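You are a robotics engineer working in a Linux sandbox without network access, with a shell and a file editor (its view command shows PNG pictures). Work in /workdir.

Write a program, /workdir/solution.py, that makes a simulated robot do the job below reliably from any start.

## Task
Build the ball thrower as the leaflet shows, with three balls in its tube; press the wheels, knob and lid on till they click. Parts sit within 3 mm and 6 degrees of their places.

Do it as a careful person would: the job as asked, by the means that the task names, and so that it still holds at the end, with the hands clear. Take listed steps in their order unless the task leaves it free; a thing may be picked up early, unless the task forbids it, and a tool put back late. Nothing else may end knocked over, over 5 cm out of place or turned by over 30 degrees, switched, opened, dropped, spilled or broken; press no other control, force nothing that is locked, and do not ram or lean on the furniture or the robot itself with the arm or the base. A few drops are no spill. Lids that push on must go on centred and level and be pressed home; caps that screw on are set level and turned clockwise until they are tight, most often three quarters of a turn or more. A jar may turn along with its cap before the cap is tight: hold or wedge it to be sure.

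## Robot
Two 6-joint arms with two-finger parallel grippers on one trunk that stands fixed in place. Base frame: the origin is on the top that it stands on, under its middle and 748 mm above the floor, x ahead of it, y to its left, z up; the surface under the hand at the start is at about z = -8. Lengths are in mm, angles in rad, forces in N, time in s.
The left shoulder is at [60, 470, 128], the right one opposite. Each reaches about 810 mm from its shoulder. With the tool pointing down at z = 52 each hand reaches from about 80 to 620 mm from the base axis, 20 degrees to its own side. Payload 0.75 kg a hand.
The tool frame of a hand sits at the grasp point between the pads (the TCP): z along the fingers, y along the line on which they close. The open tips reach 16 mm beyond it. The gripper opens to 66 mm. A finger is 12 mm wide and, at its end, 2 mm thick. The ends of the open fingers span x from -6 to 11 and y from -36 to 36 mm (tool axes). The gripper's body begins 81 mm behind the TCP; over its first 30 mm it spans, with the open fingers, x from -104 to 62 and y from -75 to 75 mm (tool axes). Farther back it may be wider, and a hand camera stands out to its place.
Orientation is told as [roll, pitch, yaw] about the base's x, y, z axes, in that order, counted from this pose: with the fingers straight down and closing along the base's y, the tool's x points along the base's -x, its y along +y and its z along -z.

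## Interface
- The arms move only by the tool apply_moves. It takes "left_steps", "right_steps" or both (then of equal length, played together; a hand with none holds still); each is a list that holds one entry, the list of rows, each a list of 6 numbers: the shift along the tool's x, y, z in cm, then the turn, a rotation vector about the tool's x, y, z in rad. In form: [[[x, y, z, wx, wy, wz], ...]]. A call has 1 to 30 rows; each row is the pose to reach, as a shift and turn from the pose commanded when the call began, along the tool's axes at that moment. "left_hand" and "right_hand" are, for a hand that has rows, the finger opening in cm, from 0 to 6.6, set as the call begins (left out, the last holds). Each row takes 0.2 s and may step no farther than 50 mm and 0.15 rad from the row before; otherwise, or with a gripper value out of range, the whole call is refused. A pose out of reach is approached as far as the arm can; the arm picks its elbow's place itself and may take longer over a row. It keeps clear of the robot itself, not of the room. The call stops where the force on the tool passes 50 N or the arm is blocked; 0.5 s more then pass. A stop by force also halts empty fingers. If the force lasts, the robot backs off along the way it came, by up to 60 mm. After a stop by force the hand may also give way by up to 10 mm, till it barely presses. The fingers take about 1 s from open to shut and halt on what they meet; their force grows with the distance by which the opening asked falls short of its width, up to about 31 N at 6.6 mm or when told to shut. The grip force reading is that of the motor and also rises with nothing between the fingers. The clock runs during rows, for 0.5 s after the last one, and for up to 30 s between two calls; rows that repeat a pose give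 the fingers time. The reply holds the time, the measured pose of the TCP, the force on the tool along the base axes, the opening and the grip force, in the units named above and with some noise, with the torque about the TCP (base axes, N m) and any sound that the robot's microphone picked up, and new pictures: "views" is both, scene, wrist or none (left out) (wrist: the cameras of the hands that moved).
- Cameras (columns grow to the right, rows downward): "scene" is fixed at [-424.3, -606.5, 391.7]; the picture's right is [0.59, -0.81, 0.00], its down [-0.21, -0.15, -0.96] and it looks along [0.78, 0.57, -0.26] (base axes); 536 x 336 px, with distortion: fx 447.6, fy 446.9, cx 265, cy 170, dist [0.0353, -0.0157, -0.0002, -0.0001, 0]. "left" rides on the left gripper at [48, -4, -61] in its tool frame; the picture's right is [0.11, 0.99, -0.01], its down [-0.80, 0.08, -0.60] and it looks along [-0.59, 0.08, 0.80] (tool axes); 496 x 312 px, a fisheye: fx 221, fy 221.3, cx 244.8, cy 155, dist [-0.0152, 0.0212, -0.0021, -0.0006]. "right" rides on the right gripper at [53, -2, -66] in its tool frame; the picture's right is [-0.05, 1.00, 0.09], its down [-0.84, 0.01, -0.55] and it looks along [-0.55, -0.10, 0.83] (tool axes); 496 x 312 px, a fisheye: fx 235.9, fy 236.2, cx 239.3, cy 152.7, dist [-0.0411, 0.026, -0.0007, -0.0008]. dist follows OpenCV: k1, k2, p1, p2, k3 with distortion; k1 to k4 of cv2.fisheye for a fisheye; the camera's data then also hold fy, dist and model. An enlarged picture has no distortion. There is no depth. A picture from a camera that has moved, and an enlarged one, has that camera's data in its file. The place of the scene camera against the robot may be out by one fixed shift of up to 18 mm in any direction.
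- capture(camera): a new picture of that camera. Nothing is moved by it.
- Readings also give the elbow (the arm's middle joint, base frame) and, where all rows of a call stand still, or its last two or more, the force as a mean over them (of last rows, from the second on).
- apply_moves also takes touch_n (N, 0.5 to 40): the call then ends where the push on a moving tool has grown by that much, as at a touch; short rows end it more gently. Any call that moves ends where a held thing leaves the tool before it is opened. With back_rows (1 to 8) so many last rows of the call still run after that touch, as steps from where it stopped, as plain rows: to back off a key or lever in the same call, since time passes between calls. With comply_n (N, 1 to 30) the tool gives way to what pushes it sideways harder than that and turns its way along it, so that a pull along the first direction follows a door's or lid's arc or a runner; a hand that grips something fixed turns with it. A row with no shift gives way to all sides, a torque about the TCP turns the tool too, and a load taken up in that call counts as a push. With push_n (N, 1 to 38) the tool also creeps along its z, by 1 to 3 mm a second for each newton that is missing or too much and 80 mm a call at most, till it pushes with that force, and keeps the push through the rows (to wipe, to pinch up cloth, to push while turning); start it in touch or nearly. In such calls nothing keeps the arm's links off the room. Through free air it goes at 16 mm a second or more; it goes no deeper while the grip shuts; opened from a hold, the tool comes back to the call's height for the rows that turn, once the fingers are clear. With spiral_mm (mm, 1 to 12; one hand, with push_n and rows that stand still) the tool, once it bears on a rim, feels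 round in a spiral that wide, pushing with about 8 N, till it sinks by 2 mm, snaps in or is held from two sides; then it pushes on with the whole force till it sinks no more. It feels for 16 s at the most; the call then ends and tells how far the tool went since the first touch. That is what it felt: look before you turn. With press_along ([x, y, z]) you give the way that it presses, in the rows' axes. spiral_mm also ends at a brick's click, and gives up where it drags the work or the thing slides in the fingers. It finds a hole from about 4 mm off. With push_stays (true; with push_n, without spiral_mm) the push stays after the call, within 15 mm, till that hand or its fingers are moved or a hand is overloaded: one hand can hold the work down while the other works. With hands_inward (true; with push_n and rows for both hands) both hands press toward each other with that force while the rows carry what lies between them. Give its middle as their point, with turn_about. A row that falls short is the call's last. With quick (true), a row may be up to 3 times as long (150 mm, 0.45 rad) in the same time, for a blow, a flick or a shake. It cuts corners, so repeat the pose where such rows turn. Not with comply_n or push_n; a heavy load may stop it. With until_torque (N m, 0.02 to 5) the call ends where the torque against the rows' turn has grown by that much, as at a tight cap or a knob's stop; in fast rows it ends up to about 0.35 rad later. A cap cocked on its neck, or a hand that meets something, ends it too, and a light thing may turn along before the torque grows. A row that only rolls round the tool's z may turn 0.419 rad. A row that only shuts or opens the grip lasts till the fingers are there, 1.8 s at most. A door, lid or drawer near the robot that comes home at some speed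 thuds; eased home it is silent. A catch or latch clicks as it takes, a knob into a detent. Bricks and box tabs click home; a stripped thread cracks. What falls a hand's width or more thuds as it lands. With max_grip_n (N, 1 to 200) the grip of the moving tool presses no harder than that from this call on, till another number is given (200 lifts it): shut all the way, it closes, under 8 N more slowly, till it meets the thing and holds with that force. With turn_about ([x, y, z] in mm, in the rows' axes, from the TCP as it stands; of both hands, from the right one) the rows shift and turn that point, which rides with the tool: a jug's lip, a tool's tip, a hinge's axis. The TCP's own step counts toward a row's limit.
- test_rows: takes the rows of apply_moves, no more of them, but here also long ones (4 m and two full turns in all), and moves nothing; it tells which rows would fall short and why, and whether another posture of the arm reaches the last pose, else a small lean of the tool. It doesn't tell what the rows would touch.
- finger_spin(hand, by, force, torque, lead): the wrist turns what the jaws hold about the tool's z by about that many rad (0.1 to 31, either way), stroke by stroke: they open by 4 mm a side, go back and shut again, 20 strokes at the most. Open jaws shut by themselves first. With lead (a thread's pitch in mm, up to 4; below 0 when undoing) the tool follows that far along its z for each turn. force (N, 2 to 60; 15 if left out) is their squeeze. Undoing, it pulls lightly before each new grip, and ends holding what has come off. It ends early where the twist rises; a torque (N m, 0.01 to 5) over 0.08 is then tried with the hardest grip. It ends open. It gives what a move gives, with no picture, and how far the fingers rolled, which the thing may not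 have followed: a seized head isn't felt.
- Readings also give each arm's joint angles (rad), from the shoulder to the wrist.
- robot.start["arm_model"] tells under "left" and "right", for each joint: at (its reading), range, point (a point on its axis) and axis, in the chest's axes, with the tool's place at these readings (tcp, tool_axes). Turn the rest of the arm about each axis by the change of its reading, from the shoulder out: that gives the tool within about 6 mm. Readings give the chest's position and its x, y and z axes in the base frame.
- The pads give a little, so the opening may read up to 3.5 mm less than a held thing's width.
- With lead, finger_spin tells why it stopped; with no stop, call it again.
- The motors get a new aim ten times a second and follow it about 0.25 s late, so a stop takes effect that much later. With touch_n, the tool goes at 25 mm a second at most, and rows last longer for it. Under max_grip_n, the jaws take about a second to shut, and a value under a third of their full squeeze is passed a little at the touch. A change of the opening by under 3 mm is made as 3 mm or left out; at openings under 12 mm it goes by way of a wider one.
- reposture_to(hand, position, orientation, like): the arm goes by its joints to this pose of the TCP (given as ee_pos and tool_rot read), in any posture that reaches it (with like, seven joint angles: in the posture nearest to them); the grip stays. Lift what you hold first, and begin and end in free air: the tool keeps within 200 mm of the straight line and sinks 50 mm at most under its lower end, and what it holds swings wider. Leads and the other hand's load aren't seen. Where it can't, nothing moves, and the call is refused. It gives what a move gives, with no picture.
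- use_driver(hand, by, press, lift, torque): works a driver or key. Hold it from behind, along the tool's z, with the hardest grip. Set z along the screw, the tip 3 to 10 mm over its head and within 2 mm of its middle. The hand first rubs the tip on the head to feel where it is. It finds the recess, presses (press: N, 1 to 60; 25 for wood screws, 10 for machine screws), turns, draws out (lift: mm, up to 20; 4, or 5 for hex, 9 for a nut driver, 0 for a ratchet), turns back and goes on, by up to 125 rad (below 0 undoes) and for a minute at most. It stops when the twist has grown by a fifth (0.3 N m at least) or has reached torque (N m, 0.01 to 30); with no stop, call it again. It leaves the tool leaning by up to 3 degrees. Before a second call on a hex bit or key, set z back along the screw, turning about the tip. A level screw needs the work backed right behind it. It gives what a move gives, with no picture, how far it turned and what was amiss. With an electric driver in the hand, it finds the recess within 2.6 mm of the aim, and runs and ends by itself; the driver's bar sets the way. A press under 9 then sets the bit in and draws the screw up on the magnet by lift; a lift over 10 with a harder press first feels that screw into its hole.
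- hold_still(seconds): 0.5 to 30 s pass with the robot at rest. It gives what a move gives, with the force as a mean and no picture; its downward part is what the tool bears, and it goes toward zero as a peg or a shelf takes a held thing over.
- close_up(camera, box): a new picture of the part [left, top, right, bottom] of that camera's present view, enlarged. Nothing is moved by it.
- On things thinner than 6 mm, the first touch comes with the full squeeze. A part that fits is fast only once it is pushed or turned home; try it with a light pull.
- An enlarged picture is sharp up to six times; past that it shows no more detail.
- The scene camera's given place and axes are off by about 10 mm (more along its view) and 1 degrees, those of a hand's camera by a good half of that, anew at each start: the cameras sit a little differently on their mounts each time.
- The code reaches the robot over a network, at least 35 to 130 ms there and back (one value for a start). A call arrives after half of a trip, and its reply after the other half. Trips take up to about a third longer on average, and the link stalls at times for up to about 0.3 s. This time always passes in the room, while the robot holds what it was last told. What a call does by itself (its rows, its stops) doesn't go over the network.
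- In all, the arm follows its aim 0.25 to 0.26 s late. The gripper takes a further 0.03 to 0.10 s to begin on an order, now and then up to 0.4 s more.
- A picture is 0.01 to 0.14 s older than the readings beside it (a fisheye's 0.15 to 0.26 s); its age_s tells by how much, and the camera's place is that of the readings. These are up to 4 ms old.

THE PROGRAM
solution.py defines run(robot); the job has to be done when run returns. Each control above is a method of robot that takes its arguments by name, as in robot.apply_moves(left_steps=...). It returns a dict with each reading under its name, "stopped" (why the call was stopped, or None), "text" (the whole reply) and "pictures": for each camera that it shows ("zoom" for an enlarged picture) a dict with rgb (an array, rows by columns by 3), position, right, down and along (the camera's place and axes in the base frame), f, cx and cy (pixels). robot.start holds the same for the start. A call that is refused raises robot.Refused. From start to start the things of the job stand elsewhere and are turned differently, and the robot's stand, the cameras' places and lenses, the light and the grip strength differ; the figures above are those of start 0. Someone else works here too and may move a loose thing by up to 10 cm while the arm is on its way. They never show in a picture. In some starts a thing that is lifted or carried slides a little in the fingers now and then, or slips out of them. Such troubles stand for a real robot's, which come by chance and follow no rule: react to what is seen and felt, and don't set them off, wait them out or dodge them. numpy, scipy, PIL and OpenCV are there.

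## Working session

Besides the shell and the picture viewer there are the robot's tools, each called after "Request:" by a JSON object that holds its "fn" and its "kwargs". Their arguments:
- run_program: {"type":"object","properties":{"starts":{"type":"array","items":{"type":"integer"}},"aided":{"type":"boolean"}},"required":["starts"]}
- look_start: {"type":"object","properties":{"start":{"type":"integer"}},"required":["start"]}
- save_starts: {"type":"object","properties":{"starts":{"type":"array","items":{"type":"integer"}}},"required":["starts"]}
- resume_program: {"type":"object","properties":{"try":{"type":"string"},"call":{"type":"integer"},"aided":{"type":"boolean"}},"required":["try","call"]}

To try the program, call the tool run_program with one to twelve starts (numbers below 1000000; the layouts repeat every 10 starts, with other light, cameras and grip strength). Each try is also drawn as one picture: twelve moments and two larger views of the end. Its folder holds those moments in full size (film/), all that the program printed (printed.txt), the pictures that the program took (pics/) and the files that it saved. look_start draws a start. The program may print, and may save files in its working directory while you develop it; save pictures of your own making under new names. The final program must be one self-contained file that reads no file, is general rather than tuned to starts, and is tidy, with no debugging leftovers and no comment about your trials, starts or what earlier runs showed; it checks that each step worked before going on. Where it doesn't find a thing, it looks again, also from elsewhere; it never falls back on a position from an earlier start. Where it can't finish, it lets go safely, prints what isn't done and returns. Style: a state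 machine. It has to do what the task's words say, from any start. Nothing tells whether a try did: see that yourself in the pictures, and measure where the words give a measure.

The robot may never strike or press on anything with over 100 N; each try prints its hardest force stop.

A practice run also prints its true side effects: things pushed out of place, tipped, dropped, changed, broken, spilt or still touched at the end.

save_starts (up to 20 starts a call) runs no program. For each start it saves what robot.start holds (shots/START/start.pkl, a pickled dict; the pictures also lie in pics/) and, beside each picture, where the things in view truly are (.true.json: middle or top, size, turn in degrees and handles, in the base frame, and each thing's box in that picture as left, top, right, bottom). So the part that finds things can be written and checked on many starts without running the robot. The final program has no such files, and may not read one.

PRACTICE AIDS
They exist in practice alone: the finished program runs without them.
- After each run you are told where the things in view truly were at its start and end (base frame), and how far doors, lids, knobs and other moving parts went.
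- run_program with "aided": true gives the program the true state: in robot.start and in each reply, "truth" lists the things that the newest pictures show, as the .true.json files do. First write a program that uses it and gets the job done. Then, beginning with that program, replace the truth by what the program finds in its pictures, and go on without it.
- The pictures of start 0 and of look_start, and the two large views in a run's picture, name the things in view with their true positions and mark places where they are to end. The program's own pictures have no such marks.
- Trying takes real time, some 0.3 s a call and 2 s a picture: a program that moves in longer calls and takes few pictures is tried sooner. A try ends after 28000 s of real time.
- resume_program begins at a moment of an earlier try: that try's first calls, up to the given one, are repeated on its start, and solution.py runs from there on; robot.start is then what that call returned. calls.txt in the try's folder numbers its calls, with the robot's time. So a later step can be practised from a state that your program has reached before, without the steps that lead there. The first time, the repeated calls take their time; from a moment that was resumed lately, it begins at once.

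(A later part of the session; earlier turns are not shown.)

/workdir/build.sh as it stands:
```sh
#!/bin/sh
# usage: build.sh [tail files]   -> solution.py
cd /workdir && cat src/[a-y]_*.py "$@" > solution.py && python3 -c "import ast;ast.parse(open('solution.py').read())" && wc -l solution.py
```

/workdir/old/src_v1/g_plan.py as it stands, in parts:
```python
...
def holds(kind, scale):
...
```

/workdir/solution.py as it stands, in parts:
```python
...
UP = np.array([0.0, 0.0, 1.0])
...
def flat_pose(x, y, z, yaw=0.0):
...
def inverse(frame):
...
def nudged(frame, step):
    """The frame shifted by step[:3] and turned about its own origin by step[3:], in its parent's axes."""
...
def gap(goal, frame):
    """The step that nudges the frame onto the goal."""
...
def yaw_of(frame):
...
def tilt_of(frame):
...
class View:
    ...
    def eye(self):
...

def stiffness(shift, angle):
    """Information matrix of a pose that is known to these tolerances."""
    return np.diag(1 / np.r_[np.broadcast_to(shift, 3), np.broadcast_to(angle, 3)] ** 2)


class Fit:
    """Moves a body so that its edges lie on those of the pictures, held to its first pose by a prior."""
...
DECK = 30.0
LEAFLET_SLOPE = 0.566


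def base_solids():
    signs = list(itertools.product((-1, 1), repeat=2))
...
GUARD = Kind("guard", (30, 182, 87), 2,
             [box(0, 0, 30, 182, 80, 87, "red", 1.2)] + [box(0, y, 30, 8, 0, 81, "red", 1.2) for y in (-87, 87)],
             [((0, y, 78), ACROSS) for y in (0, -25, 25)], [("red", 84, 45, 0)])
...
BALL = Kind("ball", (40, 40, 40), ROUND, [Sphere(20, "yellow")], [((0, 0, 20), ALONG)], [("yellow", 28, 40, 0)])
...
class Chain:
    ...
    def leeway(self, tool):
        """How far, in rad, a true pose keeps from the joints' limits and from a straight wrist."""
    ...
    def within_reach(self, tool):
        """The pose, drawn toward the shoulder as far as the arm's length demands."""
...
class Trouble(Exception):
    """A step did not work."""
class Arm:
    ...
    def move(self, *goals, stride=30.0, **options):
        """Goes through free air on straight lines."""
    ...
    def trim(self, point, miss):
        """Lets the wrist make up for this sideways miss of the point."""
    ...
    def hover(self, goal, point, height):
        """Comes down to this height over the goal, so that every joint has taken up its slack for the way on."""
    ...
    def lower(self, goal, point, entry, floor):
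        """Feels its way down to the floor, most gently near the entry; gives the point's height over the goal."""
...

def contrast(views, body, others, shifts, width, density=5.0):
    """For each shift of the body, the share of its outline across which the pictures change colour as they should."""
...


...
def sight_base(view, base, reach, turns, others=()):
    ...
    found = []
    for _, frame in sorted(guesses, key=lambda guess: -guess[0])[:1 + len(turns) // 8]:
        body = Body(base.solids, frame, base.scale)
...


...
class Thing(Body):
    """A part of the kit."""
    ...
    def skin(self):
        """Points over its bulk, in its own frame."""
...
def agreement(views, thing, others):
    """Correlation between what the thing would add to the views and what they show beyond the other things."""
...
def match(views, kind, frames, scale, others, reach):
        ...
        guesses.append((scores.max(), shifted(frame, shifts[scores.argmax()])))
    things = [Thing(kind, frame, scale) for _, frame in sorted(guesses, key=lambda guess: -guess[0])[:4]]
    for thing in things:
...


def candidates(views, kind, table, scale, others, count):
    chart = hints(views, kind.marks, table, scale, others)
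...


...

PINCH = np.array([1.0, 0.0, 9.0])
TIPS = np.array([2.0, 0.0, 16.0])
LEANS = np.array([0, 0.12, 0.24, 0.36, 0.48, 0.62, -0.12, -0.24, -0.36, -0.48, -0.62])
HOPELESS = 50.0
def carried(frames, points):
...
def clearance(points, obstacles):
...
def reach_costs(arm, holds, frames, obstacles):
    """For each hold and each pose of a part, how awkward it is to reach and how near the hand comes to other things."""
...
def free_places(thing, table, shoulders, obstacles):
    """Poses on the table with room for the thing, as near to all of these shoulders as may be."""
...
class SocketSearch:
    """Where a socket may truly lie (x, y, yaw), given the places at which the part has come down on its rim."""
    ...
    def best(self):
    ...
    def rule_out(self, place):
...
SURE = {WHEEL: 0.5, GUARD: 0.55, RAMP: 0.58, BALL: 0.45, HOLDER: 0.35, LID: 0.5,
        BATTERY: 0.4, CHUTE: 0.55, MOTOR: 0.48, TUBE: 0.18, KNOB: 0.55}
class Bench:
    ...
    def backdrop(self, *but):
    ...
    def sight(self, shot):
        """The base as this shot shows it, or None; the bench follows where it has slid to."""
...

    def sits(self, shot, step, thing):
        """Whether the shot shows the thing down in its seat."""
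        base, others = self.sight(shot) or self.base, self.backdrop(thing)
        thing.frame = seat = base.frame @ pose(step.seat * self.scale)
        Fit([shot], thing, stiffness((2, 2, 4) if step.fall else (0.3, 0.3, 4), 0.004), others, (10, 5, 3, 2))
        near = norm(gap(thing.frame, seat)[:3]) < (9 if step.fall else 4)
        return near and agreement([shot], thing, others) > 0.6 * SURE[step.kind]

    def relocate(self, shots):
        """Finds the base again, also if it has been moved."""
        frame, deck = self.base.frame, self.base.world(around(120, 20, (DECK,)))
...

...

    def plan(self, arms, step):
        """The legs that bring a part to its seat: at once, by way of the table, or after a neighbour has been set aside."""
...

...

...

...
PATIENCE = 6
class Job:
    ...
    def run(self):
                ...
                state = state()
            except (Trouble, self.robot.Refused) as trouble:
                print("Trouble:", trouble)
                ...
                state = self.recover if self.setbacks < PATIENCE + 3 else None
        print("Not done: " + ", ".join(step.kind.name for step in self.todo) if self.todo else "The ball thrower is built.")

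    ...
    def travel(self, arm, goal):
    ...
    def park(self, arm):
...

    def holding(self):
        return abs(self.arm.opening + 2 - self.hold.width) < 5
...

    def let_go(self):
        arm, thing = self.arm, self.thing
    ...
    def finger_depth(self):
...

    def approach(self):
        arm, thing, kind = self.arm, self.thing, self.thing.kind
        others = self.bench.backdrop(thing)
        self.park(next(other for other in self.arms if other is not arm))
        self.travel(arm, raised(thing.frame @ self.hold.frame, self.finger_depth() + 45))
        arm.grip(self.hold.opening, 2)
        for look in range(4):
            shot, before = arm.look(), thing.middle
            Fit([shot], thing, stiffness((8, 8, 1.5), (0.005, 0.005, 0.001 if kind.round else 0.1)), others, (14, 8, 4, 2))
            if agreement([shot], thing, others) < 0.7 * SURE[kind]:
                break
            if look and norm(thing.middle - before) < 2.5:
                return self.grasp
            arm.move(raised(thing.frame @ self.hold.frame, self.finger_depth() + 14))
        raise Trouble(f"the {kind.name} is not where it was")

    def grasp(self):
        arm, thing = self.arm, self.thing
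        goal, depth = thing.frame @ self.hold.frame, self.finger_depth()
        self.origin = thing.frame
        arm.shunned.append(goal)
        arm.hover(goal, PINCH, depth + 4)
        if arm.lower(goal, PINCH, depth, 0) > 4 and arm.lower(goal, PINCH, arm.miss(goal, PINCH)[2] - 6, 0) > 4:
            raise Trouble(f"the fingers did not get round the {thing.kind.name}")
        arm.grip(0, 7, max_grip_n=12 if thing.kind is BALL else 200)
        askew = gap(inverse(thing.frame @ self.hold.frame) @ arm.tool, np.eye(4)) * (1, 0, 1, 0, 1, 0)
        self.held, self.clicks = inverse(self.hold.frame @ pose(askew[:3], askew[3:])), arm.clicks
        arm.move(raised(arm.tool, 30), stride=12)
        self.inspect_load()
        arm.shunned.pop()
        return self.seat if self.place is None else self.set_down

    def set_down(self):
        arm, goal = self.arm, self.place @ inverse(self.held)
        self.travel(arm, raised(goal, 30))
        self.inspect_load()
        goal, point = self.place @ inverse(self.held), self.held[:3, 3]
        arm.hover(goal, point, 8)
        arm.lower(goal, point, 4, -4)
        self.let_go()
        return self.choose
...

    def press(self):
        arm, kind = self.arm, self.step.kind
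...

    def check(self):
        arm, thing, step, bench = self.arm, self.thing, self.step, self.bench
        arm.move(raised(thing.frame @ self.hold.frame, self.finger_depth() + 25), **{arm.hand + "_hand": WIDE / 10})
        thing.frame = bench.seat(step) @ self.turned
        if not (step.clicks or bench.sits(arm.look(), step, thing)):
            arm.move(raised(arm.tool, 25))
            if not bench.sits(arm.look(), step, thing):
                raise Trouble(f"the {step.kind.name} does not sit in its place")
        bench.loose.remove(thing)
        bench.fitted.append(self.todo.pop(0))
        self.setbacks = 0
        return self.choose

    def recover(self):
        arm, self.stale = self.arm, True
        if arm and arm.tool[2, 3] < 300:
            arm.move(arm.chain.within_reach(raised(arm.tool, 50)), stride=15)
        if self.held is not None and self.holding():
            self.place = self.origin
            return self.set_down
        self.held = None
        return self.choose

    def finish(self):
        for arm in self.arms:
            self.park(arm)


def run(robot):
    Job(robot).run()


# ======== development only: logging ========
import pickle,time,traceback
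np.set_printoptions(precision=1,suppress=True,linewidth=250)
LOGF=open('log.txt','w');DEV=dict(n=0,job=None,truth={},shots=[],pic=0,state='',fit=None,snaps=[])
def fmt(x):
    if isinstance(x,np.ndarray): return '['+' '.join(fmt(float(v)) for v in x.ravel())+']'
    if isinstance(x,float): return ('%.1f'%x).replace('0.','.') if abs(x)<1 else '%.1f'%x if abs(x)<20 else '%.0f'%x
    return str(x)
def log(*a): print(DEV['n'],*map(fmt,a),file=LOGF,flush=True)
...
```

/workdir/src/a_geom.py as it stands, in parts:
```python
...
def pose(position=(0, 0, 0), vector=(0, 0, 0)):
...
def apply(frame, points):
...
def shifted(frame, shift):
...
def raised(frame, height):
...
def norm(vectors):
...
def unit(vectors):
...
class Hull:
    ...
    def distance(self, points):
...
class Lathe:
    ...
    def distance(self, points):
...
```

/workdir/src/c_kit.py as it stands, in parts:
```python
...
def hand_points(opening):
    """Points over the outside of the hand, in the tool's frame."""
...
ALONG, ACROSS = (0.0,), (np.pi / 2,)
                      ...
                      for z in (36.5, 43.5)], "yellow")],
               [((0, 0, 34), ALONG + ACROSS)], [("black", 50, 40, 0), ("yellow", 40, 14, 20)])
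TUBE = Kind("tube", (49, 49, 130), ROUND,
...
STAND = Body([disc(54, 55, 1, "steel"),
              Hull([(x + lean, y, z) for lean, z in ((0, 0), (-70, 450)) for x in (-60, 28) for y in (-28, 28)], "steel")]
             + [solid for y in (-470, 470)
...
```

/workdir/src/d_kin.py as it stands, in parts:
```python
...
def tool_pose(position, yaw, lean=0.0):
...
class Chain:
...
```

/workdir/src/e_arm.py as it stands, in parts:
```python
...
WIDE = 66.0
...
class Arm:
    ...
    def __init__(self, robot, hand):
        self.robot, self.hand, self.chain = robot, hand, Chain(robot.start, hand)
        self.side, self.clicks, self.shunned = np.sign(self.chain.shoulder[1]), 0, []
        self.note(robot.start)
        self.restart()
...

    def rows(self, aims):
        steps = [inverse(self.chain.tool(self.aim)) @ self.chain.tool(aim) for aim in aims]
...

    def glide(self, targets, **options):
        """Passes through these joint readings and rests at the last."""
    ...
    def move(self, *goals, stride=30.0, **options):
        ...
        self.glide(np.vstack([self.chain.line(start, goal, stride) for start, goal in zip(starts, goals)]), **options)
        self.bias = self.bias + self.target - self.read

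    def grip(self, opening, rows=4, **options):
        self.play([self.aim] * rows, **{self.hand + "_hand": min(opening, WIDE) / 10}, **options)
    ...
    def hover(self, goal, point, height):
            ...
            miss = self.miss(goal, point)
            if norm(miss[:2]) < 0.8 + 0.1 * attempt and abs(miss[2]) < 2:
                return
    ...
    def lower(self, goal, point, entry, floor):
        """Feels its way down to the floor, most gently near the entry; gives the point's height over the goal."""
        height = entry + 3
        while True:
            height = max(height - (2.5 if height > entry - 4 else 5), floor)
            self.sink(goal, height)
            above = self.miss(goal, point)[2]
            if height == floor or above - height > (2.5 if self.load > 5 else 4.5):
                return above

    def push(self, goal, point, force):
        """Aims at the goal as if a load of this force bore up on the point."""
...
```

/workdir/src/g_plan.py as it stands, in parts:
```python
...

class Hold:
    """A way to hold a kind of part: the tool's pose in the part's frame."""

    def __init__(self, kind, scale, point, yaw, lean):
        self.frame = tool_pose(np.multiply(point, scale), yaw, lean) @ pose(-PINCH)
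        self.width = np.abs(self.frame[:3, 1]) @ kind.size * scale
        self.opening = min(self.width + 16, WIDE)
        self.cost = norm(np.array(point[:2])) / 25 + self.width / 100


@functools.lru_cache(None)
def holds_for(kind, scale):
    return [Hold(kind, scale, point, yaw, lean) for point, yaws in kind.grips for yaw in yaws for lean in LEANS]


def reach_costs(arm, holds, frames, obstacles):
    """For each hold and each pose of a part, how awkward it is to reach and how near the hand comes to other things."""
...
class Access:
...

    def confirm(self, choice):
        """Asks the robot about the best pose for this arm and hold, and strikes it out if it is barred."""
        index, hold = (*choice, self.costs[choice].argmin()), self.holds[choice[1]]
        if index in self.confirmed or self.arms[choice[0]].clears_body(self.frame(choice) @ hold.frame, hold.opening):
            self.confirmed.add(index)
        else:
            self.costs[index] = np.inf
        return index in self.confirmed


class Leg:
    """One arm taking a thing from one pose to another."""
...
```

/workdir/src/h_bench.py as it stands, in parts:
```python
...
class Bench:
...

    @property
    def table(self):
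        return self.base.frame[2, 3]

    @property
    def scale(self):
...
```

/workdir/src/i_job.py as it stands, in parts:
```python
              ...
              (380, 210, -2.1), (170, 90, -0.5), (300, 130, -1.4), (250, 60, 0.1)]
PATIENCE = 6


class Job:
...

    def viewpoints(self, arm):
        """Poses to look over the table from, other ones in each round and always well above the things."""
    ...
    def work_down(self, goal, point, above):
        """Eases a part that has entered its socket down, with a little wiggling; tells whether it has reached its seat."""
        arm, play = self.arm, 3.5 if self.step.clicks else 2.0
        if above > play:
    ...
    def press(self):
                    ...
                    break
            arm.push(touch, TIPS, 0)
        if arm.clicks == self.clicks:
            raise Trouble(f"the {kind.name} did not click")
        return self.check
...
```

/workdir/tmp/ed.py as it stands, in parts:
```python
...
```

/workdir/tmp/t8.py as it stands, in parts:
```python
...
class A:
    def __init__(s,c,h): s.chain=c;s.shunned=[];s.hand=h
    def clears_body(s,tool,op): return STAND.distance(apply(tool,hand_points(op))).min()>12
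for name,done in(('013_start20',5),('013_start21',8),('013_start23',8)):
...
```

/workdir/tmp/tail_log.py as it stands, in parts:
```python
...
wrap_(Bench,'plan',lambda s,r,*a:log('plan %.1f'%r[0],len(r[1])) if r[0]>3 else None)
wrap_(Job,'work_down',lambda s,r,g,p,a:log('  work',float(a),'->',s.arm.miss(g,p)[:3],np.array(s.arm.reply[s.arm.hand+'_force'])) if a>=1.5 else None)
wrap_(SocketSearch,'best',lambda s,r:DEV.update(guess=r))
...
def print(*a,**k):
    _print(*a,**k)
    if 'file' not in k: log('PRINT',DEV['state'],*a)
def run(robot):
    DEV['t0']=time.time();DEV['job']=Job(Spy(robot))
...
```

```bash
cd /workdir/tmp && python3 - <<'E'
import pickle,numpy as np
O=pickle.load(open('held_015_start30.pkl','rb'))+pickle.load(open('held_015_start35.pkl','rb'))
for k in 'chute motor wheel ramp guard knob battery tube lid'.split():
    o=[x for x in O if x[2]==k];sa=np.array([x[6] for x in o])
    print(k,len(o),'shareA',np.percentile(sa,[0,10,50]).round(2))
    for x in o:
        if x[7]-x[6]>.07 or x[5]-x[4]>.03: print('   ',x[0][-2:],x[1],'sl%.1f A%.2f dB%+.2f sA%.2f sB%.2f p%.0f true%d'%(x[3],x[4],x[5]-x[4],x[6],x[7],np.degrees(x[8][4]),x[9]))
E
```

```text
chute 22 shareA [0.2  0.3  0.94]
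    38 177 sl1.4 A0.55 dB+0.28 sA0.20 sB0.99 p31 true32
    38 180 sl5.0 A0.56 dB+0.26 sA0.20 sB0.99 p30 true30
    38 226 sl-0.7 A0.77 dB+0.03 sA0.30 sB0.50 p10 true4
    38 243 sl-1.5 A0.78 dB+0.04 sA0.35 sB0.51 p9 true0
motor 44 shareA [0.52 0.68 0.73]
    35 225 sl0.1 A0.62 dB+0.05 sA0.79 sB0.49 p-23 true1
wheel 40 shareA [0.83 0.89 0.92]
ramp 24 shareA [0.74 0.81 0.91]
    34 619 sl0.0 A0.81 dB+0.01 sA0.74 sB0.86 p2 true1
    36 420 sl0.2 A0.80 dB+0.01 sA0.84 sB0.92 p0 true1
    38 548 sl0.3 A0.76 dB+0.01 sA0.79 sB0.88 p0 true0
guard 29 shareA [0.34 0.4  0.81]
    30 641 sl0.4 A0.85 dB+0.00 sA0.76 sB0.90 p1 true1
    30 679 sl0.4 A0.86 dB+0.00 sA0.77 sB0.86 p1 true1
    30 710 sl0.8 A0.85 dB+0.00 sA0.72 sB0.87 p2 true1
    31 929 sl-0.8 A0.85 dB+0.00 sA0.41 sB0.62 p3 true0
    31 932 sl-0.9 A0.85 dB+0.00 sA0.36 sB0.57 p3 true0
    32 607 sl0.4 A0.87 dB+0.00 sA0.57 sB0.70 p1 true1
    36 521 sl-0.0 A0.86 dB+0.02 sA0.34 sB0.89 p2 true1
    36 566 sl2.1 A0.86 dB+0.02 sA0.41 sB0.91 p4 true1
    36 609 sl2.2 A0.84 dB+0.03 sA0.38 sB0.80 p5 true1
    38 596 sl-5.3 A0.84 dB+0.00 sA0.93 sB1.00 p0 true1
knob 20 shareA [0.72 0.84 0.9 ]
    30 1003 sl0.0 A0.79 dB+0.04 sA0.84 sB0.85 p-31 true1
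    30 1006 sl0.0 A0.75 dB+0.07 sA0.84 sB0.82 p-32 true1
    33 601 sl2.5 A0.82 dB+0.01 sA0.72 sB0.91 p-2 true1
battery 34 shareA [0.16 0.25 0.58]
    30 1194 sl0.5 A0.84 dB+0.00 sA0.68 sB0.76 p7 true0
    31 1214 sl-0.0 A0.82 dB+0.01 sA0.48 sB0.58 p-1 true1
    32 783 sl0.1 A0.83 dB+0.02 sA0.68 sB0.89 p7 true1
    36 775 sl0.0 A0.83 dB-0.00 sA0.61 sB0.81 p-2 true1
    36 778 sl-0.0 A0.83 dB-0.01 sA0.58 sB0.72 p-5 true1
    36 806 sl3.9 A0.77 dB+0.09 sA0.39 sB0.81 p5 true16
    36 837 sl5.1 A0.73 dB+0.13 sA0.24 sB0.58 p13 true16
    36 867 sl4.9 A0.70 dB+0.17 sA0.26 sB0.73 p13 true16
    37 700 sl-0.0 A0.84 dB+0.01 sA0.67 sB0.75 p-2 true1
    37 703 sl-0.0 A0.83 dB-0.00 sA0.58 sB0.74 p-4 true0
    37 740 sl-1.9 A0.44 dB+0.39 sA0.30 sB0.80 p27 true35
    37 754 sl-1.6 A0.44 dB+0.39 sA0.19 sB0.56 p30 true32
    37 792 sl-1.5 A0.44 dB+0.40 sA0.24 sB0.76 p37 true35
    39 894 sl-0.2 A0.75 dB-0.00 sA0.57 sB0.70 p-1 true1
    39 922 sl1.6 A0.73 dB+0.11 sA0.44 sB0.61 p15 true17
    39 950 sl6.2 A0.63 dB+0.22 sA0.39 sB0.68 p25 true26
    39 964 sl4.0 A0.33 dB+0.46 sA0.16 sB0.38 p36 true54
tube 29 shareA [0.58 0.66 0.75]
    31 1349 sl-0.9 A0.38 dB-0.00 sA0.62 sB0.79 p3 true0
    38 850 sl-0.3 A0.46 dB+0.00 sA0.71 sB0.78 p1 true2
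lid 13 shareA [0.79 0.8  0.86]
```

```bash
cd /workdir && mkdir -p old/src_v3 && cp src/*.py old/src_v3/ && cat > tmp/e1.py <<'E'
from ed import *
# ---- arm
sub('e','''        self.side, self.clicks, self.shunned = np.sign(self.chain.shoulder[1]), 0, []
''','''        self.side, self.clicks, self.shunned, self.idle_load = np.sign(self.chain.shoulder[1]), 0, [], 1.5
''')
sub('e','''    def rows(self, aims):''','''    @property
    def touches(self):
        return self.load > self.idle_load + 3.5

    def rows(self, aims):''')
between('e','    def clears_body(','    def glide(','''    def crowding(self, tool, opening):
        """The cost of a pose so near the arm's own foot that the robot may refuse it."""
        if STAND.distance(apply(tool, hand_points(opening))).min() > 55:
            return 0
        if abs(self.opening - opening) > 3:
            self.grip(opening)
        for margin, cost in ((14, 0), (9, 3), (4, 12)):
            nearer = shifted(tool, margin * unit((self.chain.shoulder - tool[:3, 3]) * (1, 1, 0)))
            aims = [self.chain.readings(raised(nearer, height)) + SAG for height in (110, -6)]
            text = self.robot.test_rows(**self.rows(aims))["text"]
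            if "body" not in text and "no clear posture" not in text:
                return cost
        return np.inf

''')
sub('e','''        self.bias = self.bias + self.target - self.read

''','''        if self.load < 12:
            self.bias, self.idle_load = self.bias + self.target - self.read, max(self.load, 1.5)

''')
sub('e','''            if norm(miss[:2]) < 0.8 + 0.1 * attempt and abs(miss[2]) < 2:''','''            if self.touches or (norm(miss[:2]) < 0.8 + 0.1 * attempt and abs(miss[2]) < 2):''')
between('e','        height = entry + 3\n','    def push(','''        height = entry + 3
        while True:
            height = max(height - (2.5 if height > entry - 4 else 5), min(floor, height - 2))
            self.sink(goal, height)
            above = self.miss(goal, point)[2]
            if above < floor + 2 or above - height > (2.5 if self.touches else 13):
                return above

''')
# ---- plan
between('g','class Hold:','def reach_costs','''class Hold:
    """A way to hold a part: the tool's pose in the part's frame."""

    def __init__(self, frame, size):
        self.frame, self.width = frame, np.abs(frame[:3, 1]) @ size
        self.opening = min(self.width + 16, WIDE)
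        self.cost = norm(apply(frame, PINCH)[:2]) / (8 + size.max() / 8) + self.width / 100


@functools.lru_cache(None)
def holds_for(kind, scale):
    return [Hold(tool_pose(np.multiply(point, scale), yaw, lean) @ pose(-PINCH), kind.size * scale)
            for point, yaws in kind.grips for yaw in yaws for lean in LEANS]


''')
between('g','    def confirm(self, choice):','class Leg:','''    def confirm(self, choice):
        """Asks the robot about the best pose for this arm and hold; tells whether its cost stands."""
        index, hold = (*choice, self.costs[choice].argmin()), self.holds[choice[1]]
        extra = 0 if index in self.confirmed else self.arms[choice[0]].crowding(self.frame(choice) @ hold.frame, hold.opening)
        self.costs[index] += extra
        self.confirmed.add(index)
        return extra == 0


''')
sub('c','''               [((0, 0, 34), ALONG + ACROSS)], [("black", 50, 40, 0), ("yellow", 40, 14, 20)])''',
'''               [((0, 0, 34), ALONG + ACROSS), ((-13, 0, 34), ALONG), ((13, 0, 34), ALONG)],
               [("black", 50, 40, 0), ("yellow", 40, 14, 20)])''')
E
cd tmp && python3 e1.py
```

```text
(no output)
```

```bash
cd /workdir && cat > tmp/e2.py <<'E'
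from ed import *
sub('b','''def stiffness(shift, angle):
    """Information matrix of a pose that is known to these tolerances."""
    return np.diag(1 / np.r_[np.broadcast_to(shift, 3), np.broadcast_to(angle, 3)] ** 2)
''','''def stiffness(shift, angle, frame=np.eye(4)):
    """Information matrix of a pose that is known to these tolerances along the frame's axes."""
    axes = np.kron(np.eye(2), frame[:3, :3])
    return axes / np.r_[np.broadcast_to(shift, 3), np.broadcast_to(angle, 3)] ** 2 @ axes.T
''')
sub('f','''def candidates(''','''def find_swing(shot, thing, tool, others):
    """The best fit of a held thing that may have swung about the line between the pads."""
    shifts, guesses = np.array([tool[:3, 0] * x - UP * z for x in (-3, 0, 3) for z in range(-6, 13, 3)]), []
    for angle in np.arange(-9, 10) * 0.09:
        frame = tool @ pose(PINCH, (0, angle, 0)) @ pose(-PINCH) @ inverse(tool) @ thing.frame
        scores = contrast([shot], Thing(thing.kind, frame, thing.scale), others, shifts, 2, density=8)
        guesses.append((scores.max(), shifted(frame, shifts[scores.argmax()])))
    prior = stiffness((4, 0.3, 4), (0.002, 0.15, 0.002), tool)
    return max((Fit([shot], Thing(thing.kind, frame, thing.scale), prior, others, (10, 6, 4, 2)) for frame in best(guesses, 3)),
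               key=lambda fit: fit.share)


def candidates(''')
sub('f','''def contrast(views''','''def best(scored, count):
    return [item for _, item in sorted(scored, key=lambda pair: -pair[0])[:count]]


def contrast(views''')
sub('f','''    for _, frame in sorted(guesses, key=lambda guess: -guess[0])[:1 + len(turns) // 8]:''','''    for frame in best(guesses, 1 + len(turns) // 8):''')
sub('f','''for _, frame in sorted(guesses, key=lambda guess: -guess[0])[:4]]''','''for frame in best(guesses, 4)]''')
sub('g','''PINCH = np.array([1.0, 0.0, 9.0])
TIPS = np.array([2.0, 0.0, 16.0])
''','')
sub('c','''LEAFLET_SLOPE = 0.566
''','''LEAFLET_SLOPE = 0.566
PINCH = np.array([1.0, 0.0, 9.0])
TIPS = np.array([2.0, 0.0, 16.0])
''')
between('h','    def sits(','    def relocate(','''    def sits(self, shot, step, thing):
        """Whether the shot shows the thing down in its seat."""
        base, others = self.sight(shot) or self.base, self.backdrop(thing)
        thing.frame = seat = base.frame @ pose(step.seat * self.scale)
        aside = 2 if step.fall or step.kind is GUARD else 0.3
        Fit([shot], thing, stiffness((aside, aside, 4), 0.004), others, (10, 5, 3, 2))
        near = norm(gap(thing.frame, seat)[:3]) < (9 if step.fall else 4)
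        return near and agreement([shot], thing, others) > 0.6 * SURE[step.kind]

''')
between('i','    def holding(','    def let_go(','''    def look_over(self, height):
        """Pictures of the chosen thing from this far above its grip; the long guard is also seen from across."""
        arm, points, obstacles = self.arm, hand_points(WIDE), self.bench.obstacles()
        above = raised(self.thing.frame @ self.hold.frame, self.finger_depth() + height)
        arm.move(above)
        shots = [arm.look()]
        for angle in (1.57, -1.57, 1.1, -1.1) if self.thing.kind is GUARD else ():
            sweep = np.array([nudged(above, np.r_[UP * 25, UP * angle * share]) for share in np.linspace(0, 1, 6)])
            if arm.chain.leeway(sweep).min() > 0.1 and clearance(carried(sweep, points), obstacles).min() > 15:
                arm.move(sweep[0], sweep[-1])
                shots.append(arm.look())
                arm.move(sweep[0])
                break
        return shots

    def holding(self):
        return 0.6 * self.hold.width < self.arm.opening < self.hold.width + 4

    def take_hold(self):
        self.held = inverse(self.arm.tool) @ self.thing.frame
        self.hold = Hold(inverse(self.held), self.thing.kind.size * self.thing.scale)

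    def inspect_load(self, fresh=False):
        """Looks at how the thing sits in the fingers; once gripped, it can only slide down or swing about the pads."""
        arm, thing, others = self.arm, self.thing, self.bench.backdrop(self.thing)
        shot = arm.look()
        if not self.holding():
            raise Trouble(f"the {thing.kind.name} is not in the fingers")
        thing.frame = arm.tool @ self.held
        prior = stiffness((0.8, 0.5, 2), (0.005, 0.008, 0.001), arm.tool) if fresh else stiffness((0.15, 0.15, 3), 0.001)
        fit = Fit([shot], thing, prior, others, (12, 6, 3, 2), anchor=arm.tool @ inverse(self.hold.frame))
        if fit.share < 0.5 and thing.kind is not BALL:
            swung, score = find_swing(shot, thing, arm.tool, others), agreement([shot], thing, others)
            if swung.share > fit.share + 0.2 and agreement([shot], Thing(thing.kind, swung.frame, thing.scale), others) > max(score, 0.45):
                thing.frame, fresh = swung.frame, True
        self.held = inverse(arm.tool) @ thing.frame
        if fresh:
            self.take_hold()
        return shot

    def sight_seat(self):
        """Where the held part has to go, as its own hand's camera sees it."""
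        base, kind = self.bench.sight(self.inspect_load()), self.step.kind
        if not base:
            raise Trouble("the base is not where it was")
        if tilt_of(self.thing.frame) > 0.15:
            raise Trouble(f"the {kind.name} has swung in the fingers")
        seat = raised(base.frame @ pose(self.step.seat * base.scale) @ self.turned, self.step.fall * base.scale)
        return flat_pose(*seat[:3, 3], yaw_of(self.thing.frame if kind.round else seat))

    def work_down(self, goal, point):
        """Eases a part that has entered its socket down, with a little wiggling; tells whether it has reached its seat."""
        arm, play, seat = self.arm, 3.5 if self.step.clicks or self.step.fall else 2.0, self.sight_seat()
        above = self.thing.frame[2, 3] - seat[2, 3]
        if above > play:
            goal = raised(goal, arm.miss(goal, point)[2] - above)
            for attempt in range(10):
                wiggle = np.array([0.8 * np.cos(2.4 * attempt), 0.8 * np.sin(2.4 * attempt), 0, 0, 0, 0.006 * (-1) ** attempt])
                arm.sink(nudged(goal, min(attempt, 3) * wiggle), arm.miss(goal, point)[2] - (5 if arm.touches else 8))
                if arm.miss(goal, point)[2] < play:
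                    break
            seat = self.sight_seat()
        rim = apply(self.thing.frame, self.thing.skin[::2])
        return self.thing.frame[2, 3] - seat[2, 3] < play + 1.5 and np.ptp(rim[:, 2]) < 7

''')
between('i','    def approach(','    def press(','''    def approach(self):
        arm, thing, kind = self.arm, self.thing, self.thing.kind
        others = self.bench.backdrop(thing)
        self.park(next(other for other in self.arms if other is not arm))
        arm.grip(self.hold.opening, 1)
        self.travel(arm, raised(thing.frame @ self.hold.frame, self.finger_depth() + 45))
        for look in range(4):
            shots, before = self.look_over(14) if look else [arm.look()], thing.middle
            Fit(shots, thing, stiffness((8, 8, 1.5), (0.005, 0.005, 0.001 if kind.round else 0.1)), others, (14, 8, 4, 2))
            if agreement(shots[-1:], thing, others) < 0.7 * SURE[kind]:
                break
            if look and norm(thing.middle - before) < 3:
                return self.grasp
        raise Trouble(f"the {kind.name} is not where it was")

    def grasp(self):
        arm, thing = self.arm, self.thing
        goal, depth = thing.frame @ self.hold.frame, self.finger_depth()
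        self.origin = thing.frame
        arm.shunned.append(goal)
        arm.hover(goal, PINCH, depth + 4)
        if arm.lower(goal, PINCH, depth, 0) > 4:
            raise Trouble(f"the fingers did not get round the {thing.kind.name}")
        arm.grip(0, 7, max_grip_n=12 if thing.kind is BALL else 200)
        askew = gap(inverse(goal) @ arm.tool, np.eye(4)) * (1, 0, 1, 0, 1, 0)
        self.hold = Hold(self.hold.frame @ pose(askew[:3], askew[3:]), thing.kind.size * thing.scale)
        self.held, self.clicks = inverse(self.hold.frame), arm.clicks
        if not self.holding():
            raise Trouble(f"the fingers missed the {thing.kind.name}")
        arm.shunned.pop()
        arm.move(raised(arm.tool, 30), stride=12)
        self.inspect_load(fresh=True)
        return self.seat if self.place is None else self.set_down

    def set_down(self):
        arm, goal, point = self.arm, self.place @ inverse(self.held), self.held[:3, 3]
        self.travel(arm, raised(goal, 35))
        arm.lower(goal, point, 30, 12)
        if not arm.touches:
            arm.lower(goal, point, 8, -6)
        self.let_go()
        return self.choose

    def seat(self):
        arm, step, bench = self.arm, self.step, self.bench
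        entry = step.entry * bench.scale
        self.travel(arm, raised(bench.seat(step) @ self.turned, step.fall * bench.scale + entry + 30) @ inverse(self.held))
        seat, searches = self.sight_seat(), {}
        for _ in range(7):
            arm.move(raised(seat, entry + 12) @ inverse(self.held))
            seat = self.sight_seat()
            search = searches.setdefault(self.hold, SocketSearch(step.kind, arm.tool))
            for peck in range(4):
                x, y, yaw = search.best()
                goal, point = nudged(seat, np.array([x, y, 0, 0, 0, yaw])) @ inverse(self.held), self.held[:3, 3]
                if peck:
                    arm.sink(goal, entry + 12, entry + 8, entry + 4)
                else:
                    arm.hover(goal, point, entry + 4)
                if arm.lower(goal, point, entry, 0 if step.fall else -3) < entry - 3.5 and self.work_down(goal, point):
                    self.let_go()
                    return self.press if step.clicks else self.check
                miss = arm.miss(goal, point)
                search.rule_out(miss[[0, 1, 3]] + (x, y, yaw))
                arm.sink(goal, entry + 4, entry + 12)
                arm.trim(point, 0.5 * miss)
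        raise Trouble(f"the {step.kind.name} does not go in")

''')
between('i','    def check(','def run(robot)','''    def check(self):
        thing, step, bench = self.thing, self.step, self.bench
        self.arm.grip(WIDE, 1)
        for height in (25, 50):
            thing.frame = raised(bench.seat(step) @ self.turned, step.fall * bench.scale)
            if step.clicks or all(bench.sits(shot, step, thing) for shot in self.look_over(height)):
                bench.loose.remove(thing)
                bench.fitted.append(self.todo.pop(0))
                self.setbacks = 0
                return self.choose
        raise Trouble(f"the {step.kind.name} does not sit in its place")

    def recover(self):
        arm, thing, self.stale = self.arm, self.thing, True
        if self.held is not None:
            arm.play([arm.aim] * 3)
            thing.frame = arm.tool @ self.held
            lifted = thing.frame[2, 3] > self.origin[2, 3] + 6
            if not lifted or arm.opening < 3:
                self.held = None
                arm.grip(self.hold.opening)
        if arm and arm.tool[2, 3] < 300:
            arm.move(arm.chain.within_reach(raised(arm.tool, 50)), stride=15)
        if self.held is None:
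            return self.choose
        thing.frame = arm.tool @ self.held
        self.take_hold()
        self.place = self.bench.resting_place(arm, thing, self.hold, self.origin)
        return self.set_down

    def finish(self):
        if self.held is not None:
            depth = (self.arm.tool @ self.held)[2, 3] - self.bench.table
            self.arm.lower(raised(self.arm.tool, -depth), PINCH, depth - 3, -6)
            self.let_go()
        for arm in self.arms:
            self.park(arm)


''')
between('i','''            except (Trouble''','''        print("Not done''','''            except (Trouble, self.robot.Refused, ValueError, cv2.error) as trouble:
                print("Trouble:", trouble)
                self.setbacks += 1
                state = self.recover if self.setbacks <= PATIENCE else self.finish if self.setbacks <= PATIENCE + 3 else None
''')
sub('h','''    def plan(self''','''    def resting_place(self, arm, thing, hold, origin):
        """Where to put a thing down again as it is now held: best where it came from."""
        obstacles = self.obstacles(thing)
        places = np.vstack([[origin]] + [place @ thing.kind.turns for place in free_places(thing, self.table, [arm.chain.shoulder], obstacles)])
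        costs = reach_costs(arm, [hold], places, obstacles)[0]
        return origin if thing.kind is BALL or costs[0] < min(costs.min() + 3, HOPELESS) else places[costs.argmin()]

    def plan(self''')
sub('tmp/tail_log.py','''wrap_(Job,'work_down',lambda s,r,g,p,a:log('  work',float(a),'->',s.arm.miss(g,p)[:3],np.array(s.arm.reply[s.arm.hand+'_force'])) if a>=1.5 else None)''',
'''wrap_(Job,'work_down',lambda s,r,g,p:log('  work',float(DEV['n']-DEV['n0']),r,'above',s.thing.frame[2,3]-DEV['seat'][2,3],np.array(s.arm.reply[s.arm.hand+'_force'])),lambda s,*a:DEV.update(n0=DEV['n']+1))
wrap_(Arm,'crowding',lambda s,r,t,o:log('  crowding',r,t[:3,3]) if r else None)
_swing=find_swing
def find_swing(shot,thing,tool,others):
    DEV['quiet']=True;r=_swing(shot,thing,tool,others);DEV['quiet']=False;g=gap(r.frame,thing.frame);R=tool[:3,:3].T
    log('  SWING',R@g[:3],R@g[3:]*1000,'%.2f'%r.share);return r''')
sub('tmp/tail_log.py','''    if 'file' not in k: log('PRINT',DEV['state'],*a)''','''    if 'file' not in k: log('PRINT',DEV['state'],*a)
    if 'file' not in k and isinstance(a[-1],Exception) and not isinstance(a[-1],Trouble): log(traceback.format_exc())''')
E
cd tmp && python3 e2.py && cd .. && ./build.sh tmp/tail_log.py && grep -n 'clears_body' solution.py; python3 -m pyflakes solution.py 2>&1 | head
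```

```text
1727 solution.py
python3.13: No module named pyflakes
```

```bash
cd /workdir && cat > tmp/e3.py <<'E'
from ed import *
between('i','    def viewpoints(','    def look_over(','''    def clear_of_things(self, goal, room):
        while clearance(apply(goal, hand_points(WIDE)), self.bench.obstacles()) < room and goal[2, 3] < CEILING:
            goal = raised(goal, 20)
        return goal

    def withdraw(self):
        self.arm.move(self.arm.chain.within_reach(self.clear_of_things(self.arm.tool, 10)))

    def viewpoints(self, arm):
        """Poses to look over the table from, other ones in each round and always well above the things."""
        aside = 40 * min(self.rounds, 1) * np.array([np.cos(2.4 * self.rounds), np.sin(2.4 * self.rounds)])
        for x, y, yaw in VIEWPOINTS:
            goal = tool_pose((x + aside[0], arm.side * (y + aside[1]), 250 if y > 150 else 215), arm.side * (yaw + aside[0] / 100))
            goal = self.clear_of_things(goal, 35)
            if goal[2, 3] < CEILING:
                yield arm.chain.within_reach(goal)

''')
sub('i','PATIENCE = 6\n','CEILING = 340\nPATIENCE = 6\n')
sub('i','''            arm.lower(goal, point, 8, -6)
        self.let_go()
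''','''            arm.lower(goal, point, 8, -6)
        self.let_go()
        self.withdraw()
''')
sub('i','''                if arm.lower(goal, point, entry, 0 if step.fall else -3) < entry - 3.5 and self.work_down(goal, point):''',
'''                entered = arm.lower(goal, point, entry, 0 if step.fall else -3) < entry - 3.5
                if entered and (step.fall or self.work_down(goal, point)):''')
sub('i','3.5 if self.step.clicks or self.step.fall else 2.0','3.5 if self.step.clicks else 2.0')
sub('i','''            arm.push(touch, TIPS, 0)
''','''            arm.push(touch, TIPS, 0)
            arm.move(raised(touch, 20))
''')
sub('i','''        self.arm.grip(WIDE, 1)
''','')
sub('i','''                self.setbacks = 0
''','''                self.setbacks = 0
                self.withdraw()
''')
E
cd tmp && python3 e3.py && cd .. && ./build.sh tmp/tail_log.py && cat > tmp/sum.py <<'E'
import sys,glob,re
for d in sorted(sum([glob.glob(f'/workdir/runs/{a}*') for a in sys.argv[1:]],[]),key=lambda s:(len(s),s)):
    out=[];L=open(d+'/log.txt').read().split('\n')
    for l in L:
        w=l.split()
        if len(w)>2 and w[1]=='==': out.append([{'ball':'o'}.get(w[2],w[2][:2])+('>' if 'relay' in l else ''),-1,''])
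        elif out and ' lower ' in l and not re.search(r'entry (2.0|30|8.0) ',l): out[-1][1]+=1
        elif out and 'Trouble' in l: out[-1][2]+='!%s'%w[0]+''.join(c for k,c in(('left the tool','S'),('not where','M'),('reach','R'),('go in','G'),('swung','W'),('sit in','P'),('click','C'),('was found','N'),('force','F')) if k in l)
        elif out and ' work ' in l and float(w[2])>1.5: out[-1][2]+='w'+'x'*('False' in l)
        elif out and 'SWING' in l: out[-1][2]+='~'
    out=[o for o,p in zip(out,[['','','']]+out) if not('!' in p[2] and o[1]<0 and not o[2])]
    print(d.split('start')[1],' '.join(f'{a}{b if b>1 else ""}{c}' for a,b,c in out),L[-2].split()[-1])
E
```

```text
1738 solution.py
```

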